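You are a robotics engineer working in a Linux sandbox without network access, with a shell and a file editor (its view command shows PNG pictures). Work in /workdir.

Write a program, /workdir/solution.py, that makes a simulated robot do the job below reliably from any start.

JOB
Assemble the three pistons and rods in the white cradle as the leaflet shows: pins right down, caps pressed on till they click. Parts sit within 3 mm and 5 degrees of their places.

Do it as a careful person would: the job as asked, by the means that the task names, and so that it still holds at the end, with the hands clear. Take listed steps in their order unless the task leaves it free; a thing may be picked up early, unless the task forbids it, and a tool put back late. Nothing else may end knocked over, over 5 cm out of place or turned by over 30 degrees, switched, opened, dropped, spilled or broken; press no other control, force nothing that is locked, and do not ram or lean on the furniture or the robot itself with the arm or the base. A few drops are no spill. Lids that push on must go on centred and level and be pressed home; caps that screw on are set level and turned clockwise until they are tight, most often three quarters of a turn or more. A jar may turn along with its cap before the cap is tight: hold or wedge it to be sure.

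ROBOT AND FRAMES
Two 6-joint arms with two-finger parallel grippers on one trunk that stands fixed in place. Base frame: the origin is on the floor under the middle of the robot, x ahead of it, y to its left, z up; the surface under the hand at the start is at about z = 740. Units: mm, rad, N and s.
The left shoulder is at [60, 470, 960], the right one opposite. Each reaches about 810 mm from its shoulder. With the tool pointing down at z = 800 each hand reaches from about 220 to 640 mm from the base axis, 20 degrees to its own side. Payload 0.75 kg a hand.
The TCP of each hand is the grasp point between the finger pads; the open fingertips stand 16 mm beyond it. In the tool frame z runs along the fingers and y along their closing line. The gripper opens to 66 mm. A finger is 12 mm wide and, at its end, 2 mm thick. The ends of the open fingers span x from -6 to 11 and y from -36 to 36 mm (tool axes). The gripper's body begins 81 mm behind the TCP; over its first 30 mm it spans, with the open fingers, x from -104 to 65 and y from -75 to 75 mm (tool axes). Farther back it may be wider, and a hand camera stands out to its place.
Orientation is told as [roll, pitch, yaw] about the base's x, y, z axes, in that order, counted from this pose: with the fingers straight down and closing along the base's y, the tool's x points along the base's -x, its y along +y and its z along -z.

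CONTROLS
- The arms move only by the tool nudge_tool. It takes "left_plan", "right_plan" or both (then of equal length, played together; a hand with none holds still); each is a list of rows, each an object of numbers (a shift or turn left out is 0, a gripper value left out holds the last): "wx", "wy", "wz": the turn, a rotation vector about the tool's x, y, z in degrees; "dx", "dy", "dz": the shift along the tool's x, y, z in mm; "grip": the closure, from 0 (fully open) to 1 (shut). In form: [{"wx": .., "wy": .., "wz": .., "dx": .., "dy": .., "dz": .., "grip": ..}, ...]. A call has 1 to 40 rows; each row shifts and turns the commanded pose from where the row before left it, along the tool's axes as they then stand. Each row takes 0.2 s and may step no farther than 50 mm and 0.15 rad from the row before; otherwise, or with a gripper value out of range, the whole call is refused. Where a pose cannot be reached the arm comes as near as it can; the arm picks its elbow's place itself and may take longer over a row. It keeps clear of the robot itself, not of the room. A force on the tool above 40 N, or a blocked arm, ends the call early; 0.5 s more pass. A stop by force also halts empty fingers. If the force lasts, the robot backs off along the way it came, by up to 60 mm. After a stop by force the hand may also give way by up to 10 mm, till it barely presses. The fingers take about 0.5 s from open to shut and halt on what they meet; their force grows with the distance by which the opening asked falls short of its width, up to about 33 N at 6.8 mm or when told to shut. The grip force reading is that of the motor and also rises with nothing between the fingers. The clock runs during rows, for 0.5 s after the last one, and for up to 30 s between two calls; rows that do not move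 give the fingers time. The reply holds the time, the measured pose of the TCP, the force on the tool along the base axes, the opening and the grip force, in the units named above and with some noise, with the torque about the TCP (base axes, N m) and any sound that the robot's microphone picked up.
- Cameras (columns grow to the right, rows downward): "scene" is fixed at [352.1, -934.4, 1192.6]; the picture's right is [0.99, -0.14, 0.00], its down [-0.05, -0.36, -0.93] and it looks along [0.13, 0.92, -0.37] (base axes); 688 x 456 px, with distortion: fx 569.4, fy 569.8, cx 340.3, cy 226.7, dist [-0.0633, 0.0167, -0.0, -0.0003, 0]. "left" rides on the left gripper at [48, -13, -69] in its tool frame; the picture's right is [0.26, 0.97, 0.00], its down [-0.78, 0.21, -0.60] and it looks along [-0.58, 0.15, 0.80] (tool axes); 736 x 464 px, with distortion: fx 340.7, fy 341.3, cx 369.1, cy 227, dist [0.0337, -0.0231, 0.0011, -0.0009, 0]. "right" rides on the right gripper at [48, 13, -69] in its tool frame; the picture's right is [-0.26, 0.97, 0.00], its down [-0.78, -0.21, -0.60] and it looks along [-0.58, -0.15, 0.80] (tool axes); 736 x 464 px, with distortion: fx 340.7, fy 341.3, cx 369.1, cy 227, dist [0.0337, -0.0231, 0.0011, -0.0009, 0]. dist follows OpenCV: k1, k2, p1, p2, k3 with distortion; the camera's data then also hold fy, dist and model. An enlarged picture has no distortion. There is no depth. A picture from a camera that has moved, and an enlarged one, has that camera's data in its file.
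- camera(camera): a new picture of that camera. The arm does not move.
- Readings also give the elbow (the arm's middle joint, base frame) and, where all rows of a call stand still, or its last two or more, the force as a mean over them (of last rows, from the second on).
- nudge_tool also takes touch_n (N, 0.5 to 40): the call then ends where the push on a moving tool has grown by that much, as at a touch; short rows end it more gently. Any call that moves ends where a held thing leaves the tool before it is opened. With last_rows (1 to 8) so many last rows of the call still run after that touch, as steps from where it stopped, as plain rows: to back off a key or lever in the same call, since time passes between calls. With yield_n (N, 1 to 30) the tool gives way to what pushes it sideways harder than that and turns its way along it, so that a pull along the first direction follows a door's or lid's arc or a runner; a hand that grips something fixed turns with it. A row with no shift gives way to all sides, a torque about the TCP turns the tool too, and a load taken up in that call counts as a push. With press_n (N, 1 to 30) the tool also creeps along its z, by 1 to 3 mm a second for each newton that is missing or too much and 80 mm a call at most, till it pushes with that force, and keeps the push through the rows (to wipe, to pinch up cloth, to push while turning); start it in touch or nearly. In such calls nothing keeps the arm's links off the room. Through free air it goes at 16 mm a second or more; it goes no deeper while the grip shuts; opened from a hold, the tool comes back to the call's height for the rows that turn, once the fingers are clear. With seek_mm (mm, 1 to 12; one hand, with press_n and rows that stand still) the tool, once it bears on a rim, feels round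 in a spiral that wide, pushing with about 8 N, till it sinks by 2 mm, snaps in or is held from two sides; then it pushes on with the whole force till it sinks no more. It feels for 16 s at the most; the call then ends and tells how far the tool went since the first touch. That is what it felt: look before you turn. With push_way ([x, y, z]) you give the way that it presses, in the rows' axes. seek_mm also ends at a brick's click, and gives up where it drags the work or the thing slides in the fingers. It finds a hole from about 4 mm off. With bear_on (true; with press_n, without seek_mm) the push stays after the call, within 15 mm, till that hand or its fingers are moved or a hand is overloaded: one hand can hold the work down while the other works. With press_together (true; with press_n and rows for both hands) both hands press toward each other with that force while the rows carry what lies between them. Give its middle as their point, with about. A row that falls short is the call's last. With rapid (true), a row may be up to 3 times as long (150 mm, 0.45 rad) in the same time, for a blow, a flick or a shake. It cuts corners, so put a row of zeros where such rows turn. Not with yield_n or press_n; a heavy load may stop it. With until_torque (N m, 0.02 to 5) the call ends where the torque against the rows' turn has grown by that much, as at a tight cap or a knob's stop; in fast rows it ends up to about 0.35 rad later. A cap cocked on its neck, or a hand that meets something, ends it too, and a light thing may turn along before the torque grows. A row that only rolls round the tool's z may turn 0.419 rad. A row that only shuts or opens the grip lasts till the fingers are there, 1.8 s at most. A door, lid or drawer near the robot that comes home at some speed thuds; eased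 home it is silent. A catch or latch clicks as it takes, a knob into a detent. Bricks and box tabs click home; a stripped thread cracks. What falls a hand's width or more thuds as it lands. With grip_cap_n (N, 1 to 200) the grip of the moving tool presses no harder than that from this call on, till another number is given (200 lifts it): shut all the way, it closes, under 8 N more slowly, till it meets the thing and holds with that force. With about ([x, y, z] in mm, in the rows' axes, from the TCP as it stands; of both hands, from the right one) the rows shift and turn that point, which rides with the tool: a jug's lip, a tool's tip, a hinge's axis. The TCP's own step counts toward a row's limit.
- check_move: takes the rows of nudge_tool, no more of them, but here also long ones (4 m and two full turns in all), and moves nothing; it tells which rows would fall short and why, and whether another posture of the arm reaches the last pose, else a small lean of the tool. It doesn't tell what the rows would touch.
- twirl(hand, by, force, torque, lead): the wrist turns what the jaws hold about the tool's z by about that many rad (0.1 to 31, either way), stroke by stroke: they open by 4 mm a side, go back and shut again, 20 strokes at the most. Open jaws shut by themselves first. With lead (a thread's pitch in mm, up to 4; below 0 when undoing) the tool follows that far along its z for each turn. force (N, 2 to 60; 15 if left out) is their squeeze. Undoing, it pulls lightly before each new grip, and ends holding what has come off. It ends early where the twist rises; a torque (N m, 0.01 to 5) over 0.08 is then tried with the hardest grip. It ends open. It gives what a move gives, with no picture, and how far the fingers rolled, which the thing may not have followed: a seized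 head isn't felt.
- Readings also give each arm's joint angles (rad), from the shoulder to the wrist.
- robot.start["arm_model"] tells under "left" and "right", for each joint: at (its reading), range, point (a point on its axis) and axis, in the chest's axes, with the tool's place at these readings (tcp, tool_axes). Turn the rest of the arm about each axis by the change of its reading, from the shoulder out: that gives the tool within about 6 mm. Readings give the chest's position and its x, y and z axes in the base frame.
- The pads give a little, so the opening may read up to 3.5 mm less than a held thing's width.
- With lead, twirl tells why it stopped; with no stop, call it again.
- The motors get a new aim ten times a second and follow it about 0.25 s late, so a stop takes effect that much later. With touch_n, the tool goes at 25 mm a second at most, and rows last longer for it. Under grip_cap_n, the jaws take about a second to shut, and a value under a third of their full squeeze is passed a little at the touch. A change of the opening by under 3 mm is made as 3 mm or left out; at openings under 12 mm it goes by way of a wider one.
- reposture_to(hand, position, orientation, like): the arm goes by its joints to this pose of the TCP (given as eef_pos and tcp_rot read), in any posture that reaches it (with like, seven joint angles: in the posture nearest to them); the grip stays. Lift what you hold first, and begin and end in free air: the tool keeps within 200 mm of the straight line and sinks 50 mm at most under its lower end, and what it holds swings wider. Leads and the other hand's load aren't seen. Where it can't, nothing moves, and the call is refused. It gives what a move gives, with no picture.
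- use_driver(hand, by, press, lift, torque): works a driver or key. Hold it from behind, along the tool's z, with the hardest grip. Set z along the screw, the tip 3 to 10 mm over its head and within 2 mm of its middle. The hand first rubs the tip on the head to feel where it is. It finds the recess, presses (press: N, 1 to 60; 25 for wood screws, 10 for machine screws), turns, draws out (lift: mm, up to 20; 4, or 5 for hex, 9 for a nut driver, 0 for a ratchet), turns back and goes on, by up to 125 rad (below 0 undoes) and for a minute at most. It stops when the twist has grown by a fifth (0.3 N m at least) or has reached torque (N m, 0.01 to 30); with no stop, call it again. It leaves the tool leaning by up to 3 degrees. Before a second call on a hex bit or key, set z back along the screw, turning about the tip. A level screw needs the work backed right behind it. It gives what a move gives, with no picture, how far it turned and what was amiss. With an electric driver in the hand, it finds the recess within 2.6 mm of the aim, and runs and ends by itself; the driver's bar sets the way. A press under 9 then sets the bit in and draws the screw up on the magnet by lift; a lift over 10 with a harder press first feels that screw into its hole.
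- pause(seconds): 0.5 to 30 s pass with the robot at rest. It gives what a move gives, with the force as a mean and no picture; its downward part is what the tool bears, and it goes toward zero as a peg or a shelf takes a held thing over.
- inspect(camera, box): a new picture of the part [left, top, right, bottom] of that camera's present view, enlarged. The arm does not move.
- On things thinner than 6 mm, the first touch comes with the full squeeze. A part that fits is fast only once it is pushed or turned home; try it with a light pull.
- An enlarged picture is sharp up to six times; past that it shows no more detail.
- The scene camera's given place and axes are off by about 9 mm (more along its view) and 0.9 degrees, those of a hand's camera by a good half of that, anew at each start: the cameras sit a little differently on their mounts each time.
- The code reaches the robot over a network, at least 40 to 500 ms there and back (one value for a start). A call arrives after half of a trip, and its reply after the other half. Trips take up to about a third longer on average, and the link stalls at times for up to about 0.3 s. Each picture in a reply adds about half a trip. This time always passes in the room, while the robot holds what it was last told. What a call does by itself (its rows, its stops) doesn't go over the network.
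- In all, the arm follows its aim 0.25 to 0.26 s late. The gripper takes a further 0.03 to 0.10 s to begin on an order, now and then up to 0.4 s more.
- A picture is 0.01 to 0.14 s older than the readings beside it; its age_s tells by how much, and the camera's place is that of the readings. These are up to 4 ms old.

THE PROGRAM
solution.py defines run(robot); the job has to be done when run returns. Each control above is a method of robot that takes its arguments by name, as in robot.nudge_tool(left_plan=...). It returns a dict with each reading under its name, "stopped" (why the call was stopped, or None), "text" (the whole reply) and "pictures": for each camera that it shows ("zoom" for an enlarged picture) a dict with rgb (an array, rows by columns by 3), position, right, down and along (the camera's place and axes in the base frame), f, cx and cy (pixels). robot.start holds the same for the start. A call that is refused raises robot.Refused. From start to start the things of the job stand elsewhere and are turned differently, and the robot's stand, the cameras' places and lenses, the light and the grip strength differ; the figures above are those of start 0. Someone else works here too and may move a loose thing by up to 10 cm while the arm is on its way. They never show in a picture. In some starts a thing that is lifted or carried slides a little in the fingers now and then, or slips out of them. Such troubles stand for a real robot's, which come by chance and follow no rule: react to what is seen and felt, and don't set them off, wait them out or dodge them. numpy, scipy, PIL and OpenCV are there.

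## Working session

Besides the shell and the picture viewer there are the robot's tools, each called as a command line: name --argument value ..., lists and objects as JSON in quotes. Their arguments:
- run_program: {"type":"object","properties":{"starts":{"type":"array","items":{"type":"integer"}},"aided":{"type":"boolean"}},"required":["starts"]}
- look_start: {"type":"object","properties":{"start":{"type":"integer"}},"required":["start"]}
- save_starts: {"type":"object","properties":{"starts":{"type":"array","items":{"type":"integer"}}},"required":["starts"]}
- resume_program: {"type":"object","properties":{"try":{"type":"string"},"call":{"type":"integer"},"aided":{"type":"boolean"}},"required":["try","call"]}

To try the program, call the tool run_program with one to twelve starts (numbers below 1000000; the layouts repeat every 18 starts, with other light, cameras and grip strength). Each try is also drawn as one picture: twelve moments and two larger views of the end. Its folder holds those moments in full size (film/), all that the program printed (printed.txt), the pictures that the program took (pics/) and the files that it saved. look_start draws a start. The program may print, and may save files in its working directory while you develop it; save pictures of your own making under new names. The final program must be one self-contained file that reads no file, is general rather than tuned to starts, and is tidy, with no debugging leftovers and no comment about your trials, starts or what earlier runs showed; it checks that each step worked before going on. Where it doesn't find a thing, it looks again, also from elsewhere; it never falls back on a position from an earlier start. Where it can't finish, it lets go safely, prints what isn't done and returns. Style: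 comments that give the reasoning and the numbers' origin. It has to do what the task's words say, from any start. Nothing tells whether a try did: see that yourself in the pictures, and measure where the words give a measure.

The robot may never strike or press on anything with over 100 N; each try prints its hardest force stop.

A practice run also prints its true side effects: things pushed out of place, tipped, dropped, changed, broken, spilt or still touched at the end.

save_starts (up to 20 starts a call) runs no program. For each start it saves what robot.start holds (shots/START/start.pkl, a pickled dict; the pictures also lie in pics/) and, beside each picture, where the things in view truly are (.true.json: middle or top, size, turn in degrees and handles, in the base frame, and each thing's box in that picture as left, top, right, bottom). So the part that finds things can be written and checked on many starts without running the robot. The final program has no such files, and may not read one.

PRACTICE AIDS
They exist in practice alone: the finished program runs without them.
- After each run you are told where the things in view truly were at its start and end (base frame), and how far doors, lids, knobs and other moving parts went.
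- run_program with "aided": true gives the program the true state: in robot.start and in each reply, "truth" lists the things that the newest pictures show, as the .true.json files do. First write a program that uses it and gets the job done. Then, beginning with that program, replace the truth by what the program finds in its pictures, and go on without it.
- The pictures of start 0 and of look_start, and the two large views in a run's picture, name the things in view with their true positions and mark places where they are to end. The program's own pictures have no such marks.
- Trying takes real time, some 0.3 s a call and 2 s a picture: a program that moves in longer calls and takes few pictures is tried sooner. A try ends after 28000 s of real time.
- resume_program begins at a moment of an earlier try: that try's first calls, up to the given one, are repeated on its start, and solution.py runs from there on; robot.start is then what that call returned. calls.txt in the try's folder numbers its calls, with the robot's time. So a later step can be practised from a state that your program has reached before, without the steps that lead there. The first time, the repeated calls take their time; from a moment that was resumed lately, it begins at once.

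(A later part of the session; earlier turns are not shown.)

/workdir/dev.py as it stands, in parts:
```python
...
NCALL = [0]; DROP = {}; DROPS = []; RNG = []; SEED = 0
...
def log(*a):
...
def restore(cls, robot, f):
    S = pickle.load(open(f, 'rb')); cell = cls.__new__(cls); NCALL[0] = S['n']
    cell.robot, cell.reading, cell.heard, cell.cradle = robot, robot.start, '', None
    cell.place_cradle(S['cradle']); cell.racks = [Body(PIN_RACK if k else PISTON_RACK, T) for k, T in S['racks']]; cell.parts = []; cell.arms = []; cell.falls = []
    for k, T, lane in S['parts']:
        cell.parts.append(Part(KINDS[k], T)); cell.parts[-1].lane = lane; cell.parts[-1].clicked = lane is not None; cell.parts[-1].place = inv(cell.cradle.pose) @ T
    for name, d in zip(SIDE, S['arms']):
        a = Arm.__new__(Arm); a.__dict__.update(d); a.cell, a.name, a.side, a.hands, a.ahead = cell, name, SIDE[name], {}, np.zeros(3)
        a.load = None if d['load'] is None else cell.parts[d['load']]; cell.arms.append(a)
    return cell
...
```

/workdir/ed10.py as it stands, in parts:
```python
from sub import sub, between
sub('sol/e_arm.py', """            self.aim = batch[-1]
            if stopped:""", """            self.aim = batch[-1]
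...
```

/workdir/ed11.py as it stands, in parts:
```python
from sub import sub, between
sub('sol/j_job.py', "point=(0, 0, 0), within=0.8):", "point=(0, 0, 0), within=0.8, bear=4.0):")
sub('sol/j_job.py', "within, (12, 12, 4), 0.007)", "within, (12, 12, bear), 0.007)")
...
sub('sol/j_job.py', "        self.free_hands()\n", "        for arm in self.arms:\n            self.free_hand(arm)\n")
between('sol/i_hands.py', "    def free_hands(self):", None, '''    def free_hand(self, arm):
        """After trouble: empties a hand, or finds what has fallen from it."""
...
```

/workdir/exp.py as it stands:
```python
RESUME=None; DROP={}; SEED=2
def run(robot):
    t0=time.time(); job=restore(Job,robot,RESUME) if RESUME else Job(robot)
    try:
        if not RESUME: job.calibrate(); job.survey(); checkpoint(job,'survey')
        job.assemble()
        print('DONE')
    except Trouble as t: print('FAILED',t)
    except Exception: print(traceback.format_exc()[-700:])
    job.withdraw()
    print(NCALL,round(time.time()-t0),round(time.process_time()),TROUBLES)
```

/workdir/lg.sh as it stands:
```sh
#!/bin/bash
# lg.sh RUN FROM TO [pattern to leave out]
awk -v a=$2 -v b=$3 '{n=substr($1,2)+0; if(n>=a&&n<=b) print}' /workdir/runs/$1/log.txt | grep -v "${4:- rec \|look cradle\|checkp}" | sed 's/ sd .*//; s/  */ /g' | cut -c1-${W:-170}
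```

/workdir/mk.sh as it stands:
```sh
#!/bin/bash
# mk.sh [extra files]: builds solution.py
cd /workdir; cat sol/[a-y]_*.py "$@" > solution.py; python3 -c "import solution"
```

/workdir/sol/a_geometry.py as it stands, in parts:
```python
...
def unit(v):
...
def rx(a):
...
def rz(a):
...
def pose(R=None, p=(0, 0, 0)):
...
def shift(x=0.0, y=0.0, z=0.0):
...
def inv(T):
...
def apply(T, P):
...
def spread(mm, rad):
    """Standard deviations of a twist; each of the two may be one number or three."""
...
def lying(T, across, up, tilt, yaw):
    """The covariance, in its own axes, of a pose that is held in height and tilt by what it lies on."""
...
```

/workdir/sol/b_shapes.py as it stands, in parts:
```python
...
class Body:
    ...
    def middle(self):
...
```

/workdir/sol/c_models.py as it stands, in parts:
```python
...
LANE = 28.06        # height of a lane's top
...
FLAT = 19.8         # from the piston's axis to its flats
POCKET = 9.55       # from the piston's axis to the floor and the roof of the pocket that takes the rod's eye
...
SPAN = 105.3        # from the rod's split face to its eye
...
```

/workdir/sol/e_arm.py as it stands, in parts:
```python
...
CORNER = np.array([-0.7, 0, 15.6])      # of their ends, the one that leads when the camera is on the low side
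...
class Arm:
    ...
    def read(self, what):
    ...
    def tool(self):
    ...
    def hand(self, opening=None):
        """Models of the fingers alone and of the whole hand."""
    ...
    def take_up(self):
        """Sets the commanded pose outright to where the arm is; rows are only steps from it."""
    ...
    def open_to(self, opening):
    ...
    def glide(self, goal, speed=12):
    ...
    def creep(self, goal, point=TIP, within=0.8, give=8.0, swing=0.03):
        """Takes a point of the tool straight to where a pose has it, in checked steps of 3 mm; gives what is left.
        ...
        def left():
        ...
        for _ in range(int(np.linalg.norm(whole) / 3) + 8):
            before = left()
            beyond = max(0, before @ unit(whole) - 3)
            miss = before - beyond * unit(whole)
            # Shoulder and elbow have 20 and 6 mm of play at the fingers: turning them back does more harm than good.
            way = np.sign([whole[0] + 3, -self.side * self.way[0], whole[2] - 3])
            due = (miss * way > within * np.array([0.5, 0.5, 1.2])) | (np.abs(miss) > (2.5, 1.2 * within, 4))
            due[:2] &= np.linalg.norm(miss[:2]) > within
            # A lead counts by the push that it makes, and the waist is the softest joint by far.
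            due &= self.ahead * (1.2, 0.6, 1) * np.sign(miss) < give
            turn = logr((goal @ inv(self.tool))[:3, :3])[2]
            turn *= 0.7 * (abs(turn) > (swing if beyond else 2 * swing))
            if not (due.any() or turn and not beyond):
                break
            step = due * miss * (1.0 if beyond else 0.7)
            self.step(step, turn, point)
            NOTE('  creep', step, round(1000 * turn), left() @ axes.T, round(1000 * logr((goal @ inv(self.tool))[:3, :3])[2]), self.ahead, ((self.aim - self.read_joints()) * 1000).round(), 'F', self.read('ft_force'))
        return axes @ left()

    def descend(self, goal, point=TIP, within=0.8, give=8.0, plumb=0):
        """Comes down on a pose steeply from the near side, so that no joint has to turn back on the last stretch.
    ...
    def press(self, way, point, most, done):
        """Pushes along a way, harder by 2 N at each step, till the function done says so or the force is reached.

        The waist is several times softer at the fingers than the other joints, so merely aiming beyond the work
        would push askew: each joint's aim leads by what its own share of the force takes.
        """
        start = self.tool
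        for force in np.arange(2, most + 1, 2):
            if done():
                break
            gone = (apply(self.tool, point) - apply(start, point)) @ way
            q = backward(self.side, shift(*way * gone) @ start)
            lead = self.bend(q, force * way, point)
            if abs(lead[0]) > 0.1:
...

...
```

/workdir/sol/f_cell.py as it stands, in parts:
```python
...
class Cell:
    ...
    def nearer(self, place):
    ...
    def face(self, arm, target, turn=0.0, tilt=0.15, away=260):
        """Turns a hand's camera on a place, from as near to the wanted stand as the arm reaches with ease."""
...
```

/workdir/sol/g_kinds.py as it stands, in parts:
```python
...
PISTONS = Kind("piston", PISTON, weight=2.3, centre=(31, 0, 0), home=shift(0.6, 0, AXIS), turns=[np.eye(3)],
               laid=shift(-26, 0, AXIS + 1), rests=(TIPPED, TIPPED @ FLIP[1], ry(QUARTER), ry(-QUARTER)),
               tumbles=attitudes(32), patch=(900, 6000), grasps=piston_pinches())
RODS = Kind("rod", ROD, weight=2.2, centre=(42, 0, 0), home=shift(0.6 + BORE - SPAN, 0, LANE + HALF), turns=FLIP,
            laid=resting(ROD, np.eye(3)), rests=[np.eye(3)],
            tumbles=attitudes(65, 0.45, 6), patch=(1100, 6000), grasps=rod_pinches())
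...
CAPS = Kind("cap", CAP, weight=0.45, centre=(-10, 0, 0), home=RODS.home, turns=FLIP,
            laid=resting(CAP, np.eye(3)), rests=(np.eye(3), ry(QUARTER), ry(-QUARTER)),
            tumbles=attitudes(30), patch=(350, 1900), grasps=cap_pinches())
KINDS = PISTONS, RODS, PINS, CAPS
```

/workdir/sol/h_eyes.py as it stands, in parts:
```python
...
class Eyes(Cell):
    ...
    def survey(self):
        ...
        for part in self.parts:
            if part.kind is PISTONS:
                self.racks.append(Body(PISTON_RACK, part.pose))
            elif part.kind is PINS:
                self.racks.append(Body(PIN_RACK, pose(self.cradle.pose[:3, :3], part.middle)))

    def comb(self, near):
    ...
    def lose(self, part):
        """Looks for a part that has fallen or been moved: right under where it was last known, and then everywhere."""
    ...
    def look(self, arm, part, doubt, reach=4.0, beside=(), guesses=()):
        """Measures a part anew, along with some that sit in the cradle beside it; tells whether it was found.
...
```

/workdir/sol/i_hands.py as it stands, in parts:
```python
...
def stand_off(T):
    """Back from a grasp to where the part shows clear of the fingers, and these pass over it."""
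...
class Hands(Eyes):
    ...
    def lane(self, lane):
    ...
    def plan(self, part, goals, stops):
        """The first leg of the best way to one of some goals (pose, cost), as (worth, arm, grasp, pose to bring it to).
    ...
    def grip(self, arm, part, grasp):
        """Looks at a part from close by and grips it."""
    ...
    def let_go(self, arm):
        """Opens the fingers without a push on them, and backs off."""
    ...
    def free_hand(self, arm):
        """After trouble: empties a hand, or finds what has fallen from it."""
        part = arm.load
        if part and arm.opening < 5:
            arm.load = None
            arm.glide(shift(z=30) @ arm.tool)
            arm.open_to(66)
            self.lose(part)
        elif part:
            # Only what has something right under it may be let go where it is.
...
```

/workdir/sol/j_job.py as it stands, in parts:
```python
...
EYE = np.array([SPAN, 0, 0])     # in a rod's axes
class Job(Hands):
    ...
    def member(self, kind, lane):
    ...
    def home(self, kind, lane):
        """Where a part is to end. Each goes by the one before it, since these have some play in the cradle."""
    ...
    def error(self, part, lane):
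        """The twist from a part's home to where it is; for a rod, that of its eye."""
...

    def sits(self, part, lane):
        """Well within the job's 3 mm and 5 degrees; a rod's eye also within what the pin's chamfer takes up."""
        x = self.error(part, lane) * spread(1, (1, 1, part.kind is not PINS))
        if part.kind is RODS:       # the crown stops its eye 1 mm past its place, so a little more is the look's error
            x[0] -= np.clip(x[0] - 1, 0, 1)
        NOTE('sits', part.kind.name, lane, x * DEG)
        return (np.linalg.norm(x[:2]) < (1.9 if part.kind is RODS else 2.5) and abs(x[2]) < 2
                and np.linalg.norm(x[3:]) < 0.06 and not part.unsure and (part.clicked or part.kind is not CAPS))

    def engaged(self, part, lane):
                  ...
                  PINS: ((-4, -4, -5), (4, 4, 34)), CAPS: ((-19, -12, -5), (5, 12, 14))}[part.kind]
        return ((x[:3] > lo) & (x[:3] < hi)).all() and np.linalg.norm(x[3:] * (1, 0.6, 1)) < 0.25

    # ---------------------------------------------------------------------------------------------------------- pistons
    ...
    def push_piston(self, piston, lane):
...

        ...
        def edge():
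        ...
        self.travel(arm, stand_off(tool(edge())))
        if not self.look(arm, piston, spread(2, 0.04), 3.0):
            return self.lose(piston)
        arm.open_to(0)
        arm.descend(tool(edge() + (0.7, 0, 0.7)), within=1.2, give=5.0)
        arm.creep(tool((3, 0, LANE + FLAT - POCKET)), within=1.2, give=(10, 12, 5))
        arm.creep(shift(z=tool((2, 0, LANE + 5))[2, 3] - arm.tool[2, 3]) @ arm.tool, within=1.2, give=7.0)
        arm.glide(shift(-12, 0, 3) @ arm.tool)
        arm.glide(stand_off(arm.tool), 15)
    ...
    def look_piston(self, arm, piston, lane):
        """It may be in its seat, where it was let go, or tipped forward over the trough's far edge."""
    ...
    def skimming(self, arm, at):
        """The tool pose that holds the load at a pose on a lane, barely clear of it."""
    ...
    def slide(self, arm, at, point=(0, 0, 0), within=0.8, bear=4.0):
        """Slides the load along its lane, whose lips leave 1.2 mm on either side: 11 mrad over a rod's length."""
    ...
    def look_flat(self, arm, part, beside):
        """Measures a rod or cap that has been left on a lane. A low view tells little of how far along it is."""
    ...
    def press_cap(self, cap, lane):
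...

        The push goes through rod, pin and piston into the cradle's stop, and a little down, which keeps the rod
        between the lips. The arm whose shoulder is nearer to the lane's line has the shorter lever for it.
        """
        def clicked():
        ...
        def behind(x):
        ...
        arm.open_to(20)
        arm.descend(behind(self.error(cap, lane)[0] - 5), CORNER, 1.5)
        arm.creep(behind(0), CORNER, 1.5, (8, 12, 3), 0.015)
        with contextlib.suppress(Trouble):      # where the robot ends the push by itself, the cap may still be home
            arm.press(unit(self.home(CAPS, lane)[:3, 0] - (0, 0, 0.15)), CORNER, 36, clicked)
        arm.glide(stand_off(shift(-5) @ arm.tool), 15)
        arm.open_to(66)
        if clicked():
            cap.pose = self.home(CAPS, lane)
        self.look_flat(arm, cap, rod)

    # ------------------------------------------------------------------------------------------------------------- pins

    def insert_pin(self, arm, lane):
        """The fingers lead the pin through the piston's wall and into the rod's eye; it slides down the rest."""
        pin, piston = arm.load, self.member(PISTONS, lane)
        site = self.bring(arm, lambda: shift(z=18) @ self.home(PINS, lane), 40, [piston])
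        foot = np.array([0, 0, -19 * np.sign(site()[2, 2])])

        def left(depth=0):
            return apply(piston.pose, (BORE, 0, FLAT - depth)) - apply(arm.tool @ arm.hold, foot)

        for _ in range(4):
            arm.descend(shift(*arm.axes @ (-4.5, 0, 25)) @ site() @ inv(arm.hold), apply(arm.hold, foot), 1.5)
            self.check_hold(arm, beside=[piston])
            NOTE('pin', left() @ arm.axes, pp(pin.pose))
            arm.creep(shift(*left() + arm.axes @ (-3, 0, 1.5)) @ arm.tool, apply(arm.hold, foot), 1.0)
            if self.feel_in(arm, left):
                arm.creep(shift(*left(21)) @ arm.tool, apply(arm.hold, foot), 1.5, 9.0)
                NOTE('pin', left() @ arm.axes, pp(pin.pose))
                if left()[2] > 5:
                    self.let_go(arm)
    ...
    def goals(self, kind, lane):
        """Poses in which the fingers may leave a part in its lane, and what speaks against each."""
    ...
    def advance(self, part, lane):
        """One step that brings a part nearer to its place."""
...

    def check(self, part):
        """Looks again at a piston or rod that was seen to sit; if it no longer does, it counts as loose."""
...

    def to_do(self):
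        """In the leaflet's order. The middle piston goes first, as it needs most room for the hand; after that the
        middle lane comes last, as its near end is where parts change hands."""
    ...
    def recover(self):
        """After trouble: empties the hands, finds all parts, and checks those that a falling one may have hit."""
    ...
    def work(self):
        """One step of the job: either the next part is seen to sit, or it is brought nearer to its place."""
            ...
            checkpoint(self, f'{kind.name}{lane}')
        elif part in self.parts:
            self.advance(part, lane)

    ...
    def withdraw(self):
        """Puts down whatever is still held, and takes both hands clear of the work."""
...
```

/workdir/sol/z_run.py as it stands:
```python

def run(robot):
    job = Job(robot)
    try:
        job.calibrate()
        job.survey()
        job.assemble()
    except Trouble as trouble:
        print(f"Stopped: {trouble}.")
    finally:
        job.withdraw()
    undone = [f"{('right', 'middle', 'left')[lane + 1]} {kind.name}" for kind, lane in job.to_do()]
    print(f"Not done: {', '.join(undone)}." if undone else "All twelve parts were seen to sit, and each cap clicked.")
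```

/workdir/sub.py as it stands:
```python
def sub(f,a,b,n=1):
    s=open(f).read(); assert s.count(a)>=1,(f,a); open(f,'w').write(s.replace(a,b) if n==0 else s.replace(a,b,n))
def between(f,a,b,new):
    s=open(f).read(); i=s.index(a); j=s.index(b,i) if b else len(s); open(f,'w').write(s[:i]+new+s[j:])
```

```bash
cd /workdir && awk '$1>=840 && $1<=922 && $4!="nudge_tool"{printf "%s:%s ", $1, substr($4,1,3)}' runs/049_start147/calls.txt; echo; sed -n '/def lose/,$p' sol/h_eyes.py | grep -v "NOTE("; python3 - <<'E'
import re,glob,numpy as np
F=[]
for f in glob.glob('runs/050*/log.txt'):
    for l in open(f):
        if 'creep' in l:
            g=re.findall(r'\[([^\]]*)\]',l); ah=np.array(g[3].split(),float); F.append((np.linalg.norm(np.array(g[5].split(','),float)),ah[0],ah[1],int(g[0])))
F=np.array(F); print(len(F),np.percentile(F[:,0],[50,90,97,99,100]).round(1)); print([tuple(r) for r in F[F[:,0]>18].round(0).astype(int).tolist()])
E
```

```text
841:ins 843:ins 844:ins 855:ins 856:ins 857:ins 869:ins 870:ins 871:ins 873:ins 874:ins 875:ins 890:rep 892:ins 893:ins 894:ins 905:rep 907:ins 908:ins 909:ins 921:rep 
    def lose(self, part):
        """Looks for a part that has fallen or been moved: right under where it was last known, and then everywhere."""
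        self.parts.remove(part)
        known, under = len(self.parts), np.r_[part.middle[:2], TABLE + 30]
        self.face(self.nearer(under), under, 0, 0.05, 240)
        merit, found = self.recognise(self.nearer(under), [part.kind], True, under, 35)
        if merit > SURE:
            self.parts.append(found)
        self.comb(under)
        for found in self.parts[known:]:
            found.pose = min((found.pose @ pose(R) for R in FLIP), key=lambda T: distance(T, part.pose))
            found.missed = part.missed
            # A piston that has gone far may have rolled over.
            found.unsure = found.kind is PISTONS and (part.unsure or distance(found.pose, part.pose) > 100)
            self.falls += [under, found.middle]

    def find_clip(self, piston):
        """Sees whether a piston's upper hole has the clip in it, a flat ring from 5.7 to 7.9 mm out.

        From one point to the next along that ring, the tone changes by 0.07 at most; round an open hole, whose
        shiny wall shows, by 0.11 at least. A value near the middle of these calls for another view.
        """
        arm = self.nearer(piston.middle)
        for turn, tilt in ((0, 0.25), (0.6, 0), (-0.6, 0.5)):
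            self.face(arm, piston.middle, turn, tilt, 180)
            if not self.look(arm, piston, ASKEW):
                return self.lose(piston)
            upright = piston.pose @ pose(FLIP[int(piston.pose[2, 2] < 0)])
            mouth = upright @ shift(BORE, 0, FLAT - 0.3)
            shot = arm.shoot((mouth[:3, 3], 50))
            rim = shot.ring(mouth, 8.6)
            seen = cast(shot.placed(self.scene(arm)), rim / rim[:, 2:])[0] > rim[:, 2] - 3
            if arm.slant(mouth) < 0.85 and seen.mean() > 0.7:
                tones = np.array([[shot.tone(mouth @ shift(x, y), r) for r in (6.4, 7.2)]
                                  for x, y in itertools.product(np.linspace(-0.9, 0.9, 7), repeat=2)])
                changes = np.sqrt(((tones - np.roll(tones, 1, 2)) ** 2).mean(3))[..., seen & np.roll(seen, 1)]
                change = np.percentile(changes, 80, axis=(1, 2)).min()
                piston.pose, piston.unsure = upright @ pose(FLIP[int(change < 0.088)]), False
                if abs(change - 0.088) > 0.017:
                    return

    def look(self, arm, part, doubt, reach=4.0, beside=(), guesses=()):
        """Measures a part anew, along with some that sit in the cradle beside it; tells whether it was found.

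        Near the cradle they are measured against it. All that lies there is then set where this camera sees it,
        which cancels what is left of the arm's own error at this posture.
        """
        scene, near = self.scene(arm), [p for p in self.parts if self.cradle.distance(p.middle) < 60]
        local, loose = part in near, {part: doubt}
        for other in beside:
            other.pose = self.cradle.pose @ other.place
            loose[other] = lying(other.pose, *SEATED)
        shot = arm.shoot(*[(arm.tool[:3, 3], 1000)] * local,
                         *[(p.middle, 2.3 * p.model.radius + 4 * reach) for p in reversed(loose)])
        loose = {**loose, shot: CAMERA_SPREAD} if local else loose
        before = {item: item.pose for item in loose}

        def beginnings():
            """A pose, its doubt, and by how much it has to fit better than the expected one."""
            yield before[part], doubt, 0
            yield from ((T, doubt, 0.04) for T in guesses)
            others = [b for b in scene if b is not part]
            if part.unsure:     # from its crown's side, a piston looks the same at any roll
                rolled = [before[part] @ pose(rx(a)) for a in np.radians(np.arange(15, 180, 15))]
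                yield from ((T, ASKEW, 0.02) for T in search(shot, part.model, rolled, 10, others, 3))
            turned = jostled(part.model, before[part], 0.2, 2)
            yield from ((T, ASKEW, 0.1) for T in search(shot, part.model, turned, 16, others, 6))

        best, poses, askew = POOR, before, False
        for part.pose, loose[part], handicap in beginnings():
            fit = Fit(shot, loose, [self.cradle] * local, scene, reach)
            if fit.share[part] - handicap > best and fit.shown[part] > 1.5 * part.model.radius and self.possible(part):
                best, askew = fit.share[part] - handicap, loose[part] is ASKEW
                poses = {item: item.pose for item in loose}
            for item in loose:
                item.pose = before[item]
            if best > SURE + 0.14 * part.unsure:
                break
        for item in loose:
            item.pose = poses[item]
        part.askew |= askew
        back = arm.tool @ arm.mount @ inv(shot.pose)
        for body in {self.cradle, *near, part}:
            body.pose = back @ body.pose
        if arm.load is part:
            arm.hold = inv(arm.tool) @ part.pose
        return best > POOR


611 [11.2 16.  18.9 29.4 36.4]
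[(19, 1, 1, 101), (19, 1, 0, 102), (18, -1, 0, 105), (19, -1, 1, 234), (18, -4, 6, 343), (18, -5, 7, 348), (19, -5, 9, 351), (18, 3, -4, 866), (25, 4, -5, 867), (28, 5, -7, 868), (30, 5, -8, 869), (34, 5, -10, 870), (32, 5, -12, 871), (31, 5, -13, 872), (34, 5, -15, 873), (20, -1, -15, 960), (23, -1, -17, 961), (18, -1, -15, 995), (20, -2, -18, 996), (23, -2, -21, 997), (18, -1, -18, 1325), (20, -1, -21, 1326), (20, 1, -1, 140), (25, 2, 0, 141), (31, 3, 0, 142), (36, 4, 0, 143)]
```

```bash
cd /workdir && python3 - <<'E'
import re,glob,numpy as np
o=[]
for f in sorted(glob.glob('runs/04[78]*/log.txt')):
    L=open(f).read().split('\n')
    for i,l in enumerate(L):
        if ' press 2 ' in l:
            g=re.findall(r'\[([^\]]*)\]',L[i-1]); left=np.array(g[2].split(),float); ah=np.array(g[3].split(),float)
            gone=np.array(re.findall(r'\[([^\]]*)\]',L[i+4])[1].split(),float)
            o.append((left[0]-gone[0],left[2],ah[0],abs(ah[1])))
o=np.array(o); print(len(o)); print(np.percentile(o,[0,10,50,90,100],axis=0).round(1))
from sub import *
sub('sol/e_arm.py','''            # A lead counts by the push that it makes, and the waist is the softest joint by far.
            due &= self.ahead * (1.2, 0.6, 1) * np.sign(miss) < give
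''','''            # A lead counts by the push that it makes, and the waist is the softest joint by far. A stretched arm,
            # though, pushes with up to 5 N a millimetre; that shows in the force, as friction alone reads under 20 N.
            bearing = np.linalg.norm(self.read("ft_force")) > 21
            due &= self.ahead * (1.2, 0.6, 1) * np.sign(miss) < np.minimum(give, 2.0 if bearing else np.inf)
''')
J='sol/j_job.py'
sub(J,'''        if not self.look(arm, piston, spread(2, 0.04), 3.0):
            return self.lose(piston)
        arm.open_to(0)
        arm.descend(tool(edge() + (0.7, 0, 0.7)), within=1.2, give=5.0)
        arm.creep(tool((3, 0, LANE + FLAT - POCKET)), within=1.2, give=(10, 12, 5))
        arm.creep(shift(z=tool((2, 0, LANE + 5))[2, 3] - arm.tool[2, 3]) @ arm.tool, within=1.2, give=7.0)
''','''        if not self.look(arm, piston, spread(2, 0.04), 3.0, guesses=[self.home(PISTONS, lane)]):
            return self.lose(piston)
        if self.sits(piston, lane):
            return
        arm.open_to(0)
        with contextlib.suppress(Trouble):      # where the robot ends the push by itself, the piston may still be in
            arm.descend(tool(edge() + (0.7, 0, 0.7)), within=1.2, give=5.0)
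            arm.creep(tool((3, 0, LANE + FLAT - POCKET)), within=1.2, give=(10, 12, 5))
            arm.creep(shift(z=tool((2, 0, LANE + 5))[2, 3] - arm.tool[2, 3]) @ arm.tool, within=1.2, give=7.0)
''')
sub(J,'''        The push goes through rod, pin and piston into the cradle's stop, and a little down, which keeps the rod
        between the lips. The arm whose shoulder is nearer to the lane's line has the shorter lever for it.
''','''        The push goes through rod, pin and piston into the cradle's stop. That is 12 mm lower, so from 20 N on a level
        push would lift the rod over the lips; it slopes down by enough to outweigh this and the joints' friction.
        The arm whose shoulder is nearer to the lane's line has the shorter lever for it.
''')
sub(J,'''        arm.descend(behind(self.error(cap, lane)[0] - 5), CORNER, 1.5)
        arm.creep(behind(0), CORNER, 1.5, (8, 12, 3), 0.015)
        with contextlib.suppress(Trouble):      # where the robot ends the push by itself, the cap may still be home
            arm.press(unit(self.home(CAPS, lane)[:3, 0] - (0, 0, 0.15)), CORNER, 36, clicked)
''','''        with contextlib.suppress(Trouble):      # where the robot ends the push by itself, the cap may still be home
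            arm.descend(behind(self.error(cap, lane)[0] - 5), CORNER, 1.5)
            arm.creep(behind(-1), CORNER, 1.5, (6, 6, 3), 0.015)        # it slides freely but for the last millimetre
            arm.press(unit(self.home(CAPS, lane)[:3, 0] - (0, 0, 0.32)), CORNER, 36, clicked)
''')
sub(J,'''        if part.kind is RODS:       # the crown stops its eye 1 mm past its place, so a little more is the look's error
            x[0] -= np.clip(x[0] - 1, 0, 1)
''','''        if part.kind is RODS:       # the crown stops its eye 1 mm past its place, so a little more is the look's error
            x[0] -= np.clip(x[0] - 1, 0, 1)
            if abs((inv(self.lane(lane)) @ part.pose)[1, 3]) > 2.8:     # the big end is up on a lip
                return False
''')
sub(J,'''        return ((x[:3] > lo) & (x[:3] < hi)).all() and np.linalg.norm(x[3:] * (1, 0.6, 1)) < 0.25
''','''        return part.clicked or ((x[:3] > lo) & (x[:3] < hi)).all() and np.linalg.norm(x[3:] * (1, 0.6, 0.8)) < 0.25
''')
sub(J,'''    def to_do(self):
''','''    def swung(self, cap, lane):
        """Whether a cap lies aside because its rod has swung about the pin. The rod is then put right first."""
        x, y = self.error(cap, lane)[:2]
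        if not (-19 < x < 8 and 3 < abs(y) < 35):
            return False
        rod, in_line = self.member(RODS, lane), self.home(CAPS, lane) @ shift(min(x, 0))
        pivot = shift(*apply(rod.pose, EYE))
        self.check(rod, [pivot @ pose(rz(-y / SPAN)) @ inv(pivot) @ rod.pose])
        if (RODS, lane) in self.to_do():
            cap.pose = in_line
        return (RODS, lane) in self.to_do()

    def to_do(self):
''')
sub(J,'''    def check(self, part):''','''    def check(self, part, guesses=()):''')
sub(J,'''        if part.kind is RODS:
            self.look_flat(arm, part, self.member(PISTONS, lane))
        else:
            self.look_piston(arm, part, lane)
''','''        if part.kind is PISTONS:
            self.look_piston(arm, part, lane)
        elif not self.look(arm, part, lying(part.pose, 2, 1, 0.03, 0.03), 3.0, [self.member(PISTONS, lane)], guesses):
            self.lose(part)
''')
sub(J,'''        elif part in self.parts:
            self.advance(part, lane)''','''        elif part in self.parts and not (kind is CAPS and self.swung(part, lane)):
            self.advance(part, lane)''')
sub('sol/h_eyes.py','''            found.missed = part.missed
''','''            found.missed, found.clicked = part.missed, part.clicked and found.kind is CAPS
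''')
sub('sol/i_hands.py','''        """After trouble: empties a hand, or finds what has fallen from it."""
        part = arm.load
        if part and arm.opening < 5:
            arm.load = None
            arm.glide(shift(z=30) @ arm.tool)
            arm.open_to(66)
            self.lose(part)
''','''        """After trouble: empties a hand, or finds what has fallen from it. Shut fingers would hide much from view."""
        part = arm.load
        if arm.opening < 5:
            arm.load = None
            arm.glide(shift(z=30) @ arm.tool if part else stand_off(arm.tool))
            arm.open_to(66)
            if part:
                self.lose(part)
''')
open('exp3.py','w').write('''
def run(robot):
    t0=time.time(); job=restore(Job,robot,'/workdir/runs/050_start148/'+[f for f in os.listdir('/workdir/runs/050_start148') if 'cap-1' in f][0])
    NCALL[0]=979
    cap=next(p for p in job.parts if p.lane is None); cap.pose=pose(rx(0.07),(535.2,-8.3,780)); cap.clicked=True
    for a in job.arms: a.take_up()
    job.reading['t']=0
    try:
        for i in range(6):
            if job.to_do(): job.recover(); job.work()
        print(job.to_do())
    except Exception: print(traceback.format_exc()[-700:])
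    job.withdraw()
''')
E
./mk.sh dev.py exp3.py
```

```text
34
[[-0.2  0.3 -2.5  1.1]
 [ 0.6  1.1 -1.7  6.9]
 [ 1.7  1.8  0.4 15.5]
 [ 2.4  2.3  2.8 19.1]
 [ 3.5  2.4  3.7 22.6]]
```

resume_program --try "050_start148" --call 976

```text
start 148: the program ran to its end; ended at 1219 s after 28 calls; force stops 0; side effects: none; picture: runs/051_start148/film.png
truly, at the start (base frame, mm): piston middle [594.0, 374.0, 779.0], turned -85.0 degrees; connecting rod middle [689.0, -226.0, 748.0], turned -84.0 degrees; gudgeon pin middle [465.0, 301.0, 763.0], turned -85.0 degrees; piston middle [601.0, 284.0, 779.0], turned -85.0 degrees; connecting rod middle [634.0, -316.0, 748.0], turned -90.0 degrees; gudgeon pin middle [469.0, 253.0, 763.0], turned -85.0 degrees; piston middle [609.0, 194.0, 779.0], turned -85.0 degrees; connecting rod middle [665.0, -447.0, 748.0], turned -89.0 degrees; gudgeon pin middle [473.0, 205.0, 763.0], turned -85.0 degrees; big-end cap middle [400.0, -168.0, 748.0], turned -108.0 degrees; big-end cap middle [515.0, -319.0, 748.0], turned -51.0 degrees; big-end cap middle [459.0, -318.0, 748.0], turned -83.0 degrees
truly, at the end (base frame, mm): piston middle [655.0, -102.0, 779.0], turned -85.0 degrees; connecting rod middle [579.0, 71.0, 778.0], turned -85.0 degrees; gudgeon pin middle [643.0, -13.0, 780.0], turned -149.0 degrees; piston middle [640.0, 76.0, 779.0], turned -85.0 degrees; connecting rod middle [594.0, -107.0, 779.0], turned -85.0 degrees; gudgeon pin middle [651.0, -102.0, 780.0], turned -76.0 degrees; piston middle [647.0, -12.0, 779.0], turned -85.0 degrees; connecting rod middle [586.0, -12.0, 780.0], turned -90.0 degrees; gudgeon pin middle [636.0, 76.0, 780.0], turned -141.0 degrees; big-end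 cap middle [520.0, 66.0, 779.0], turned -85.0 degrees; big-end cap middle [527.0, -12.0, 780.0], turned -90.0 degrees; big-end cap middle [535.0, -112.0, 779.0], turned -85.0 degrees
Traceback (most recent call last):
  File "solution.py", line 2206, in run
    if job.to_do(): job.recover(); job.work()
                                   ~~~~~~~~^^
  File "solution.py", line 2088, in work
    self.advance(part, lane)
    ~~~~~~~~~~~~^^^^^^^^^^^^
  File "solution.py", line 2022, in advance
    return self.slide_rod(arm, lane)
           ~~~~~~~~~~~~~~^^^^^^^^^^^
  File "solution.py", line 1861, in slide_rod
    self.check_hold(arm, beside=[piston])
    ~~~~~~~~~~~~~~~^^^^^^^^^^^^^^^^^^^^^^
  File "solution.py", line 1651, in check_hold
    raise Trouble(f"the {part.kind.name} has slid in the fingers")
<run_path>.Trouble: the rod has slid in the fingers
```

```bash
cd /workdir
W=140 ./lg.sh 051_start148 979 1010 " rec \|look cradle\|checkp\| hunt\|creep\|look piston" | head -24; ls runs/051_start148 | grep "^o" | head -12 | tr '\n' ' '
```

```text
[981] sits cap 0 [ 1.71 12.35 2.78 4.03 -0.4 -5.87]
[985] look rod share 0.16 shown 1279 [534.7 -20.1 777.2] [-0.3 0.2 6.3] moved [ 0.02 0.68 0.02 -0.25 -0.05 0.45]
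[985] look rod share 0.75 shown 1085 [535.3 -8.2 777.7] [ 1.9 0.2 -0.5] moved [ 1.82 12.41 0.51 1.89 -0.1 -6.33]
[985] plan rod 0 0.49 right x 42 z -1 lean 45 roll 0 [-81.9 0.1 36.4] [0. 0. 0.]
[988] look rod share 0.51 shown 959 [535.9 -9.3 778.8] [ 2.1 0.3 -0.4] moved [ 0.29 -0.7 1.11 0.18 0.03 -0.02]
[988] look rod share 0.32 shown 882 [536.5 -9.8 782.9] [ 2.7 20. 0.5] moved [ 0.92 -1.08 5.25 0.67 19.78 0.14]
[988] look rod share 0.30 shown 849 [537.4 -9.7 783. ] [ 0.3 21.2 -12.5] moved [ 1.8 -1.02 5.34 0.72 20.7 -12.3 ]
[988] look rod share 0.32 shown 893 [538.7 -10.1 783.3] [ 5.7 24.2 8.4] moved [ 3.06 -1.34 5.59 1.89 24.43 7.08]
[988] look rod share 0.51 shown 956 [535.9 -9.2 779. ] [ 3.6 -0.2 -0.1] moved [ 0.27 -0.65 1.3 1.74 -0.37 0.3 ]
[988] look rod share 0.39 shown 979 [533.5 -9.3 780.9] [3.1 0.6 6.8] moved [-2.07 -0.73 3.14 1.19 0.67 7.23]
[988] look rod share 0.23 shown 797 [539.1 -10.4 786.2] [11.9 27.9 -5.3] moved [ 3.44 -1.57 8.48 10.99 26.92 -8.05]
[999] at grasp [ 0.14 -0.37 0.53] [ 0.46 0.24 0.29 -0.39 0.09 0.13]
[1000] shut 19.0 [-1.5 -0.02 0.12 -0.56 -0.14 0.23]
[1002] look rod share 0.42 shown 569 [535.2 -9.4 779.2] [ 3.4 0.7 -0.4] moved [-0.53 -0.68 0.26 1.4 0.56 0.1 ]
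[1002] look rod share 0.47 shown 571 [533.7 -9.3 779.6] [ 3.9 0.8 -0.1] moved [-2.06 -0.63 0.66 1.86 0.61 0.37]
[1002] look rod share 0.17 shown 565 [539.4 4.6 776. ] [ -9.4 -11. -0.1] moved [ 3.48 13.16 -3.39 -11.42 -11.18 -0.32]
[1002] look rod share 0.41 shown 599 [536. -9.3 779.9] [ 1.9 5. -1.6] moved [ 0.23 -0.55 0.95 -0.06 4.75 -1.28]
[1002] look rod share 0.17 shown 526 [544.5 -11.9 771.3] [-11.7 -20.5 14.5] moved [ 8.75 -3.44 -7.51 -10.82 -21.73 13.09]
[1002] look rod share 0.25 shown 606 [539.6 -8.8 775.4] [ 8.5 -10.7 7.9] moved [ 3.81 -0.2 -3.57 7.23 -10.05 9.34]
[1002] look rod share 0.16 shown 568 [536. -2.9 778.1] [ 11.8 -0.8 -10.4] moved [ 0.2 5.75 -1.04 9.63 -2.14 -9.78]
[1006] look rod share 0.51 shown 895 [535. -9.3 779.2] [3.6 0.6 0.5] moved [-0.76 -0.61 0.24 1.54 0.45 1. ]
[1006] look rod share 0.51 shown 895 [535. -9.3 779.2] [3.6 0.6 0.5] moved [-0.76 -0.61 0.24 1.54 0.45 1. ]
[1006] look rod share 0.36 shown 858 [536.2 -9.8 782.4] [ 2.4 18.1 0. ] moved [ 0.45 -1.03 3.45 0.24 17.96 -0.18]
[1006] look rod share 0.23 shown 638 [542.8 -9.1 810.1] [-8.5 23.2 4.6] moved [ 6.93 0.77 31.17 -11.39 22.74 6.31]
o0985_look_0.jpg o0985_look_1.jpg o0985_look_2.jpg o0985_lookb_0.jpg o0985_lookb_1.jpg o0985_lookb_2.jpg o0988_look_0.jpg o0988_look_1.jpg o0988_lookb_0.jpg o0988_lookb_1.jpg o0988_lookc_0.jpg o0988_lookc_1.jpg 
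```

```bash
cd /workdir && python3 - <<'E'
from sub import *
J='sol/j_job.py'
sub(J,'''            if abs((inv(self.lane(lane)) @ part.pose)[1, 3]) > 2.8:     # the big end is up on a lip
                return False
''','''        if self.aside(part, lane) > 2.8:
            return False
''')
sub(J,'''    def sits(self, part, lane):''','''    def aside(self, part, lane):
        """How far from a lane's middle a part is; a rod or cap, at its split face."""
        return abs((inv(self.lane(lane)) @ part.pose)[1, 3])

    def sits(self, part, lane):''')
between(J,'    def swung(self','    def to_do(self)','')
sub(J,'''    def check(self, part, guesses=()):''','''    def check(self, part):''')
sub(J,'''        if part.kind is PISTONS:
            self.look_piston(arm, part, lane)
        elif not self.look(arm, part, lying(part.pose, 2, 1, 0.03, 0.03), 3.0, [self.member(PISTONS, lane)], guesses):
            self.lose(part)
''','''        if part.kind is RODS:
            self.look_flat(arm, part, self.member(PISTONS, lane))
        else:
            self.look_piston(arm, part, lane)
''')
sub(J,"self.swung(part, lane)","self.swing_back(part, lane)")
sub(J,'''            cap.pose = self.home(CAPS, lane)
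        self.look_flat(arm, cap, rod)
''','''            cap.pose = self.home(CAPS, lane)
        self.look_flat(arm, cap, rod)

    def swing_back(self, cap, lane):
        """Tells whether a push has swung rod and cap about the pin and on to a lip, and if so leads them back."""
        if self.aside(cap, lane) <= 2.8 or self.aside(cap, lane) > 35 or not -19 < self.error(cap, lane)[0] < 8:
            return False
        rod, piston, home = self.member(RODS, lane), self.member(PISTONS, lane), self.home(RODS, lane)
        swung = home @ pose(rz(-(inv(home) @ cap.pose)[1, 3] / SPAN), EYE) @ shift(*-EYE)
        self.face(self.nearer(rod.middle), rod.middle, 0, 0.2, 190)
        self.look(self.nearer(rod.middle), rod, lying(rod.pose, 2, 1, 0.03, 0.03), 3.0, [piston], [swung])
        if self.aside(rod, lane) < 2:
            return False
        _, arm, grasp, _ = self.plan(rod, self.goals(RODS, lane), [])
        self.grip(arm, rod, grasp)
        riding = inv(rod.pose) @ cap.pose
        arm.glide(self.skimming(arm, self.home(RODS, lane)), 5)
        self.slide(arm, self.home(RODS, lane))
        self.let_go(arm)
        cap.pose = rod.pose @ riding
        self.look_flat(arm, cap, rod)
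        return True
''')
E
./mk.sh dev.py exp3.py
```

```text
(no output)
```

resume_program --try "050_start148" --call 976

```text
start 148: the program ran to its end; ended at 1226 s after 34 calls; force stops 0; side effects: none; picture: runs/052_start148/film.png
truly, at the start (base frame, mm): piston middle [594.0, 374.0, 779.0], turned -85.0 degrees; connecting rod middle [689.0, -226.0, 748.0], turned -84.0 degrees; gudgeon pin middle [465.0, 301.0, 763.0], turned -85.0 degrees; piston middle [601.0, 284.0, 779.0], turned -85.0 degrees; connecting rod middle [634.0, -316.0, 748.0], turned -90.0 degrees; gudgeon pin middle [469.0, 253.0, 763.0], turned -85.0 degrees; piston middle [609.0, 194.0, 779.0], turned -85.0 degrees; connecting rod middle [665.0, -447.0, 748.0], turned -89.0 degrees; gudgeon pin middle [473.0, 205.0, 763.0], turned -85.0 degrees; big-end cap middle [400.0, -168.0, 748.0], turned -108.0 degrees; big-end cap middle [515.0, -319.0, 748.0], turned -51.0 degrees; big-end cap middle [459.0, -318.0, 748.0], turned -83.0 degrees
truly, at the end (base frame, mm): piston middle [655.0, -102.0, 779.0], turned -85.0 degrees; connecting rod middle [579.0, 71.0, 778.0], turned -85.0 degrees; piston middle [640.0, 76.0, 779.0], turned -85.0 degrees; connecting rod middle [594.0, -107.0, 779.0], turned -85.0 degrees; gudgeon pin middle [651.0, -102.0, 780.0], turned -76.0 degrees; piston middle [647.0, -12.0, 779.0], turned -85.0 degrees; connecting rod middle [586.0, -17.0, 778.0], turned -85.0 degrees; big-end cap middle [520.0, 66.0, 779.0], turned -85.0 degrees; big-end cap middle [528.0, -22.0, 779.0], turned -85.0 degrees; big-end cap middle [535.0, -112.0, 779.0], turned -85.0 degrees
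[]
```

```bash
cd /workdir && cat > exp4.py <<'E'

def run(robot):
    t0=time.time(); job=restore(Job,robot,'/workdir/runs/050_start147/'+[f for f in os.listdir('/workdir/runs/050_start147') if 'survey' in f][0])
    NCALL[0]=871
    for kind in KINDS:
        ps=sorted([p for p in job.parts if p.kind is kind],key=lambda p:p.middle[0])
        for p,lane in zip(ps,(1,-1,0)):
            if kind is CAPS and lane==0: continue
            p.pose=job.home(kind,lane)
            if kind is CAPS and lane==-1: p.pose=p.pose@shift(-6); continue
            p.lane=lane; p.place=inv(job.cradle.pose)@p.pose; p.clicked=kind is CAPS
    for a in job.arms: a.take_up()
    try:
        for i in range(8):
            if job.to_do(): job.recover(); job.work()
        print(job.to_do())
    except Exception: print(traceback.format_exc()[-500:])
    job.withdraw()
E
sed -i 's/cell.parts\[-1\].clicked = lane is not None;/cell.parts[-1].clicked = lane is not None and k == 3;/' dev.py; ./mk.sh dev.py exp4.py
```

```text
(no output)
```

resume_program --try "049_start147" --call 868

```text
start 147: the program ran to its end; ended at 1255 s after 120 calls; force stops 0; side effects: none; picture: runs/053_start147/film.png
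truly, at the start (base frame, mm): piston middle [580.0, 373.0, 779.0], turned -86.0 degrees; connecting rod middle [625.0, -225.0, 748.0], turned -91.0 degrees; gudgeon pin middle [452.0, 301.0, 763.0], turned -86.0 degrees; piston middle [587.0, 283.0, 779.0], turned -86.0 degrees; connecting rod middle [678.0, -309.0, 748.0], turned -85.0 degrees; gudgeon pin middle [455.0, 253.0, 763.0], turned -86.0 degrees; piston middle [594.0, 193.0, 779.0], turned -86.0 degrees; connecting rod middle [671.0, -435.0, 748.0], turned -83.0 degrees; gudgeon pin middle [459.0, 205.0, 763.0], turned -86.0 degrees; big-end cap middle [474.0, -212.0, 748.0], turned -97.0 degrees; big-end cap middle [411.0, -297.0, 748.0], turned -93.0 degrees; big-end cap middle [531.0, -323.0, 748.0], turned -67.0 degrees
truly, at the end (base frame, mm): piston middle [638.0, -103.0, 779.0], turned -86.0 degrees; connecting rod middle [564.0, 70.0, 778.0], turned -85.0 degrees; gudgeon pin middle [628.0, -14.0, 780.0], turned -161.0 degrees; piston middle [624.0, 76.0, 779.0], turned -86.0 degrees; connecting rod middle [577.0, -108.0, 778.0], turned -86.0 degrees; gudgeon pin middle [635.0, -104.0, 780.0], turned 153.0 degrees; piston middle [631.0, -13.0, 779.0], turned -86.0 degrees; connecting rod middle [570.0, -18.0, 778.0], turned -85.0 degrees; gudgeon pin middle [621.0, 76.0, 780.0], turned -141.0 degrees; big-end cap middle [505.0, 65.0, 779.0], turned -85.0 degrees; big-end cap middle [519.0, -112.0, 779.0], turned -86.0 degrees; big-end cap middle [512.0, -23.0, 779.0], turned -85.0 degrees
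[]
```

```bash
cd /workdir; grep -B2 " press " runs/053_start147/log.txt | sed 's/  */ /g; s/ dq .*\]//' | cut -c1-130 | head -30
```

```text
[887] creep [ 0. -2.48 -0. ] 0 [ 2.87 -2.07 -0.63] -5 [-0.12 -8.91 0.32] [-23. -6. -18. -11. -6. -2.] F [-12.6, -8.5, 5.9]
[888] creep [ 0. -2.47 -0. ] 0 [ 2.67 -2.07 -0.53] -5 [ -0.25 -11.22 0.43] [-28. -6. -17. -13. -10. -4.] F [-12.0, -6.0, 8.4]
[889] press 2 gone [-0.28 -0.01 0.23] F [-5.7, -3.5, 2.8] 
[890] press 4 gone [-0.28 -0.01 0.23] F [-3.4, 0.5, 1.4] 
[891] press 6 gone [-0.29 -0.1 0.12] F [-6.2, -2.7, 3.3] 
[892] press 8 gone [-0. -0.22 0.09] F [-7.1, 0.8, 3.1] 
[893] press 10 gone [ 0.09 -0.33 0.09] F [-9.3, -1.5, 2.6] 
[894] press 12 gone [ 0.09 -0.42 0.09] F [-10.9, -1.7, 2.9] 
[895] press 14 gone [ 0.48 -0.58 -0.04] F [-12.6, -3.3, 3.7] 
[896] press 16 gone [ 0.6 -1.36 -0.11] F [-13.2, -2.9, 3.7] 
[897] press 18 gone [ 0.78 -1.43 -0.22] F [-15.3, -0.9, 3.9] 
[898] press 20 gone [ 0.8 -1.47 -0.21] F [-18.7, -3.7, 4.1] 
[899] press 22 gone [ 1.08 -1.32 -0.33] F [-18.5, -0.2, 4.6] 
[900] press 24 gone [ 1.16 -1.19 -0.24] F [-21.7, -2.5, 6.7] 
[901] press 26 gone [ 1.18 -1.33 -0.13] F [-22.8, -1.6, 5.4] 
[902] press 28 gone [ 1.26 -1.29 -0.14] F [-25.9, -5.0, 6.6] 
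[903] press 30 gone [ 1.28 -1.32 -0.13] F [-24.9, -3.7, 6.6] 
[904] TEXT ['heard: snap']
[904] press 32 gone [ 2.37 -0.92 -0.34] F [-25.8, -4.7, 7.3] heard: snap
--
[970] creep [ 0. -3.36 -0. ] 0 [ 3.25 -1.58 -0.57] -10 [-0.23 -7.8 -0.45] [-19. -7. -19. -7. -5. -3.] F [-13.5, -12.8, 7.7]
[971] creep [ 0. -3.43 -0. ] 0 [ 3.15 -1.58 -0.57] -10 [ -0.29 -11.15 -0.45] [-25. -7. -19. -7. -10. -7.] F [-13.7, -11.4, 8.0]
[972] press 2 gone [-0.19 -0.02 0.11] F [-3.9, -3.7, 2.1] 
[973] press 4 gone [-0.09 -0.02 0.11] F [-2.2, 2.6, 0.1] 
[974] press 6 gone [ 0.01 -0.02 0.01] F [-3.5, 5.2, 2.1] 
[975] press 8 gone [ 0.11 -0.12 0.01] F [-7.2, 1.8, 2.4] 
[976] press 10 gone [ 0.2 -0.12 -0.1 ] F [-6.7, 4.2, 2.4] 
[977] press 12 gone [ 0.2 -0.12 -0.1 ] F [-8.6, 1.7, 2.8] 
[978] press 14 gone [ 0.4 -0.22 -0.2 ] F [-11.8, 2.4, 3.6] 
[979] press 16 gone [ 0.4 -0.41 -0.2 ] F [-15.5, -3.0, 4.0] 
```

```bash
cd /workdir && grep " press " runs/053_start147/log.txt | sed 's/  */ /g' | cut -c1-130 | awk 'NR==15||NR==16' ; grep " press " runs/053_start147/log.txt | sed 's/  */ /g' | cut -c1-130 | tail -3; python3 - <<'E'
from sub import *
sub('sol/e_arm.py','''            if done():
                break
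''','''            if done() or np.linalg.norm(self.read("ft_force")) > 37:    # at 40 N the robot stops by itself
                break
''')
sub('sol/j_job.py',"CORNER, 36, clicked)","CORNER, 44, clicked)")
E
./mk.sh dev.py exp.py
```

```text
[903] press 30 gone [ 1.28 -1.32 -0.13] F [-24.9, -3.7, 6.6] dq [-97. -11. -32. -33. 5. 3.] 
[904] press 32 gone [ 2.37 -0.92 -0.34] F [-25.8, -4.7, 7.3] dq [-96. -14. -30. -39. 4. 9.] heard: snap
[981] press 20 gone [ 0.89 -0.8 -0.21] F [-17.0, -0.3, 3.5] dq [-95. -19. -15. -26. 2. -1.] 
[982] press 22 gone [ 1.09 -0.9 -0.21] F [-20.0, -3.5, 4.1] dq [-98. -18. -18. -29. -0. -2.] 
[983] press 24 gone [ 1.47 -0.83 -0.15] F [-21.0, -4.1, 4.3] dq [-98. -19. -19. -37. -4. 1.] heard: snap
```

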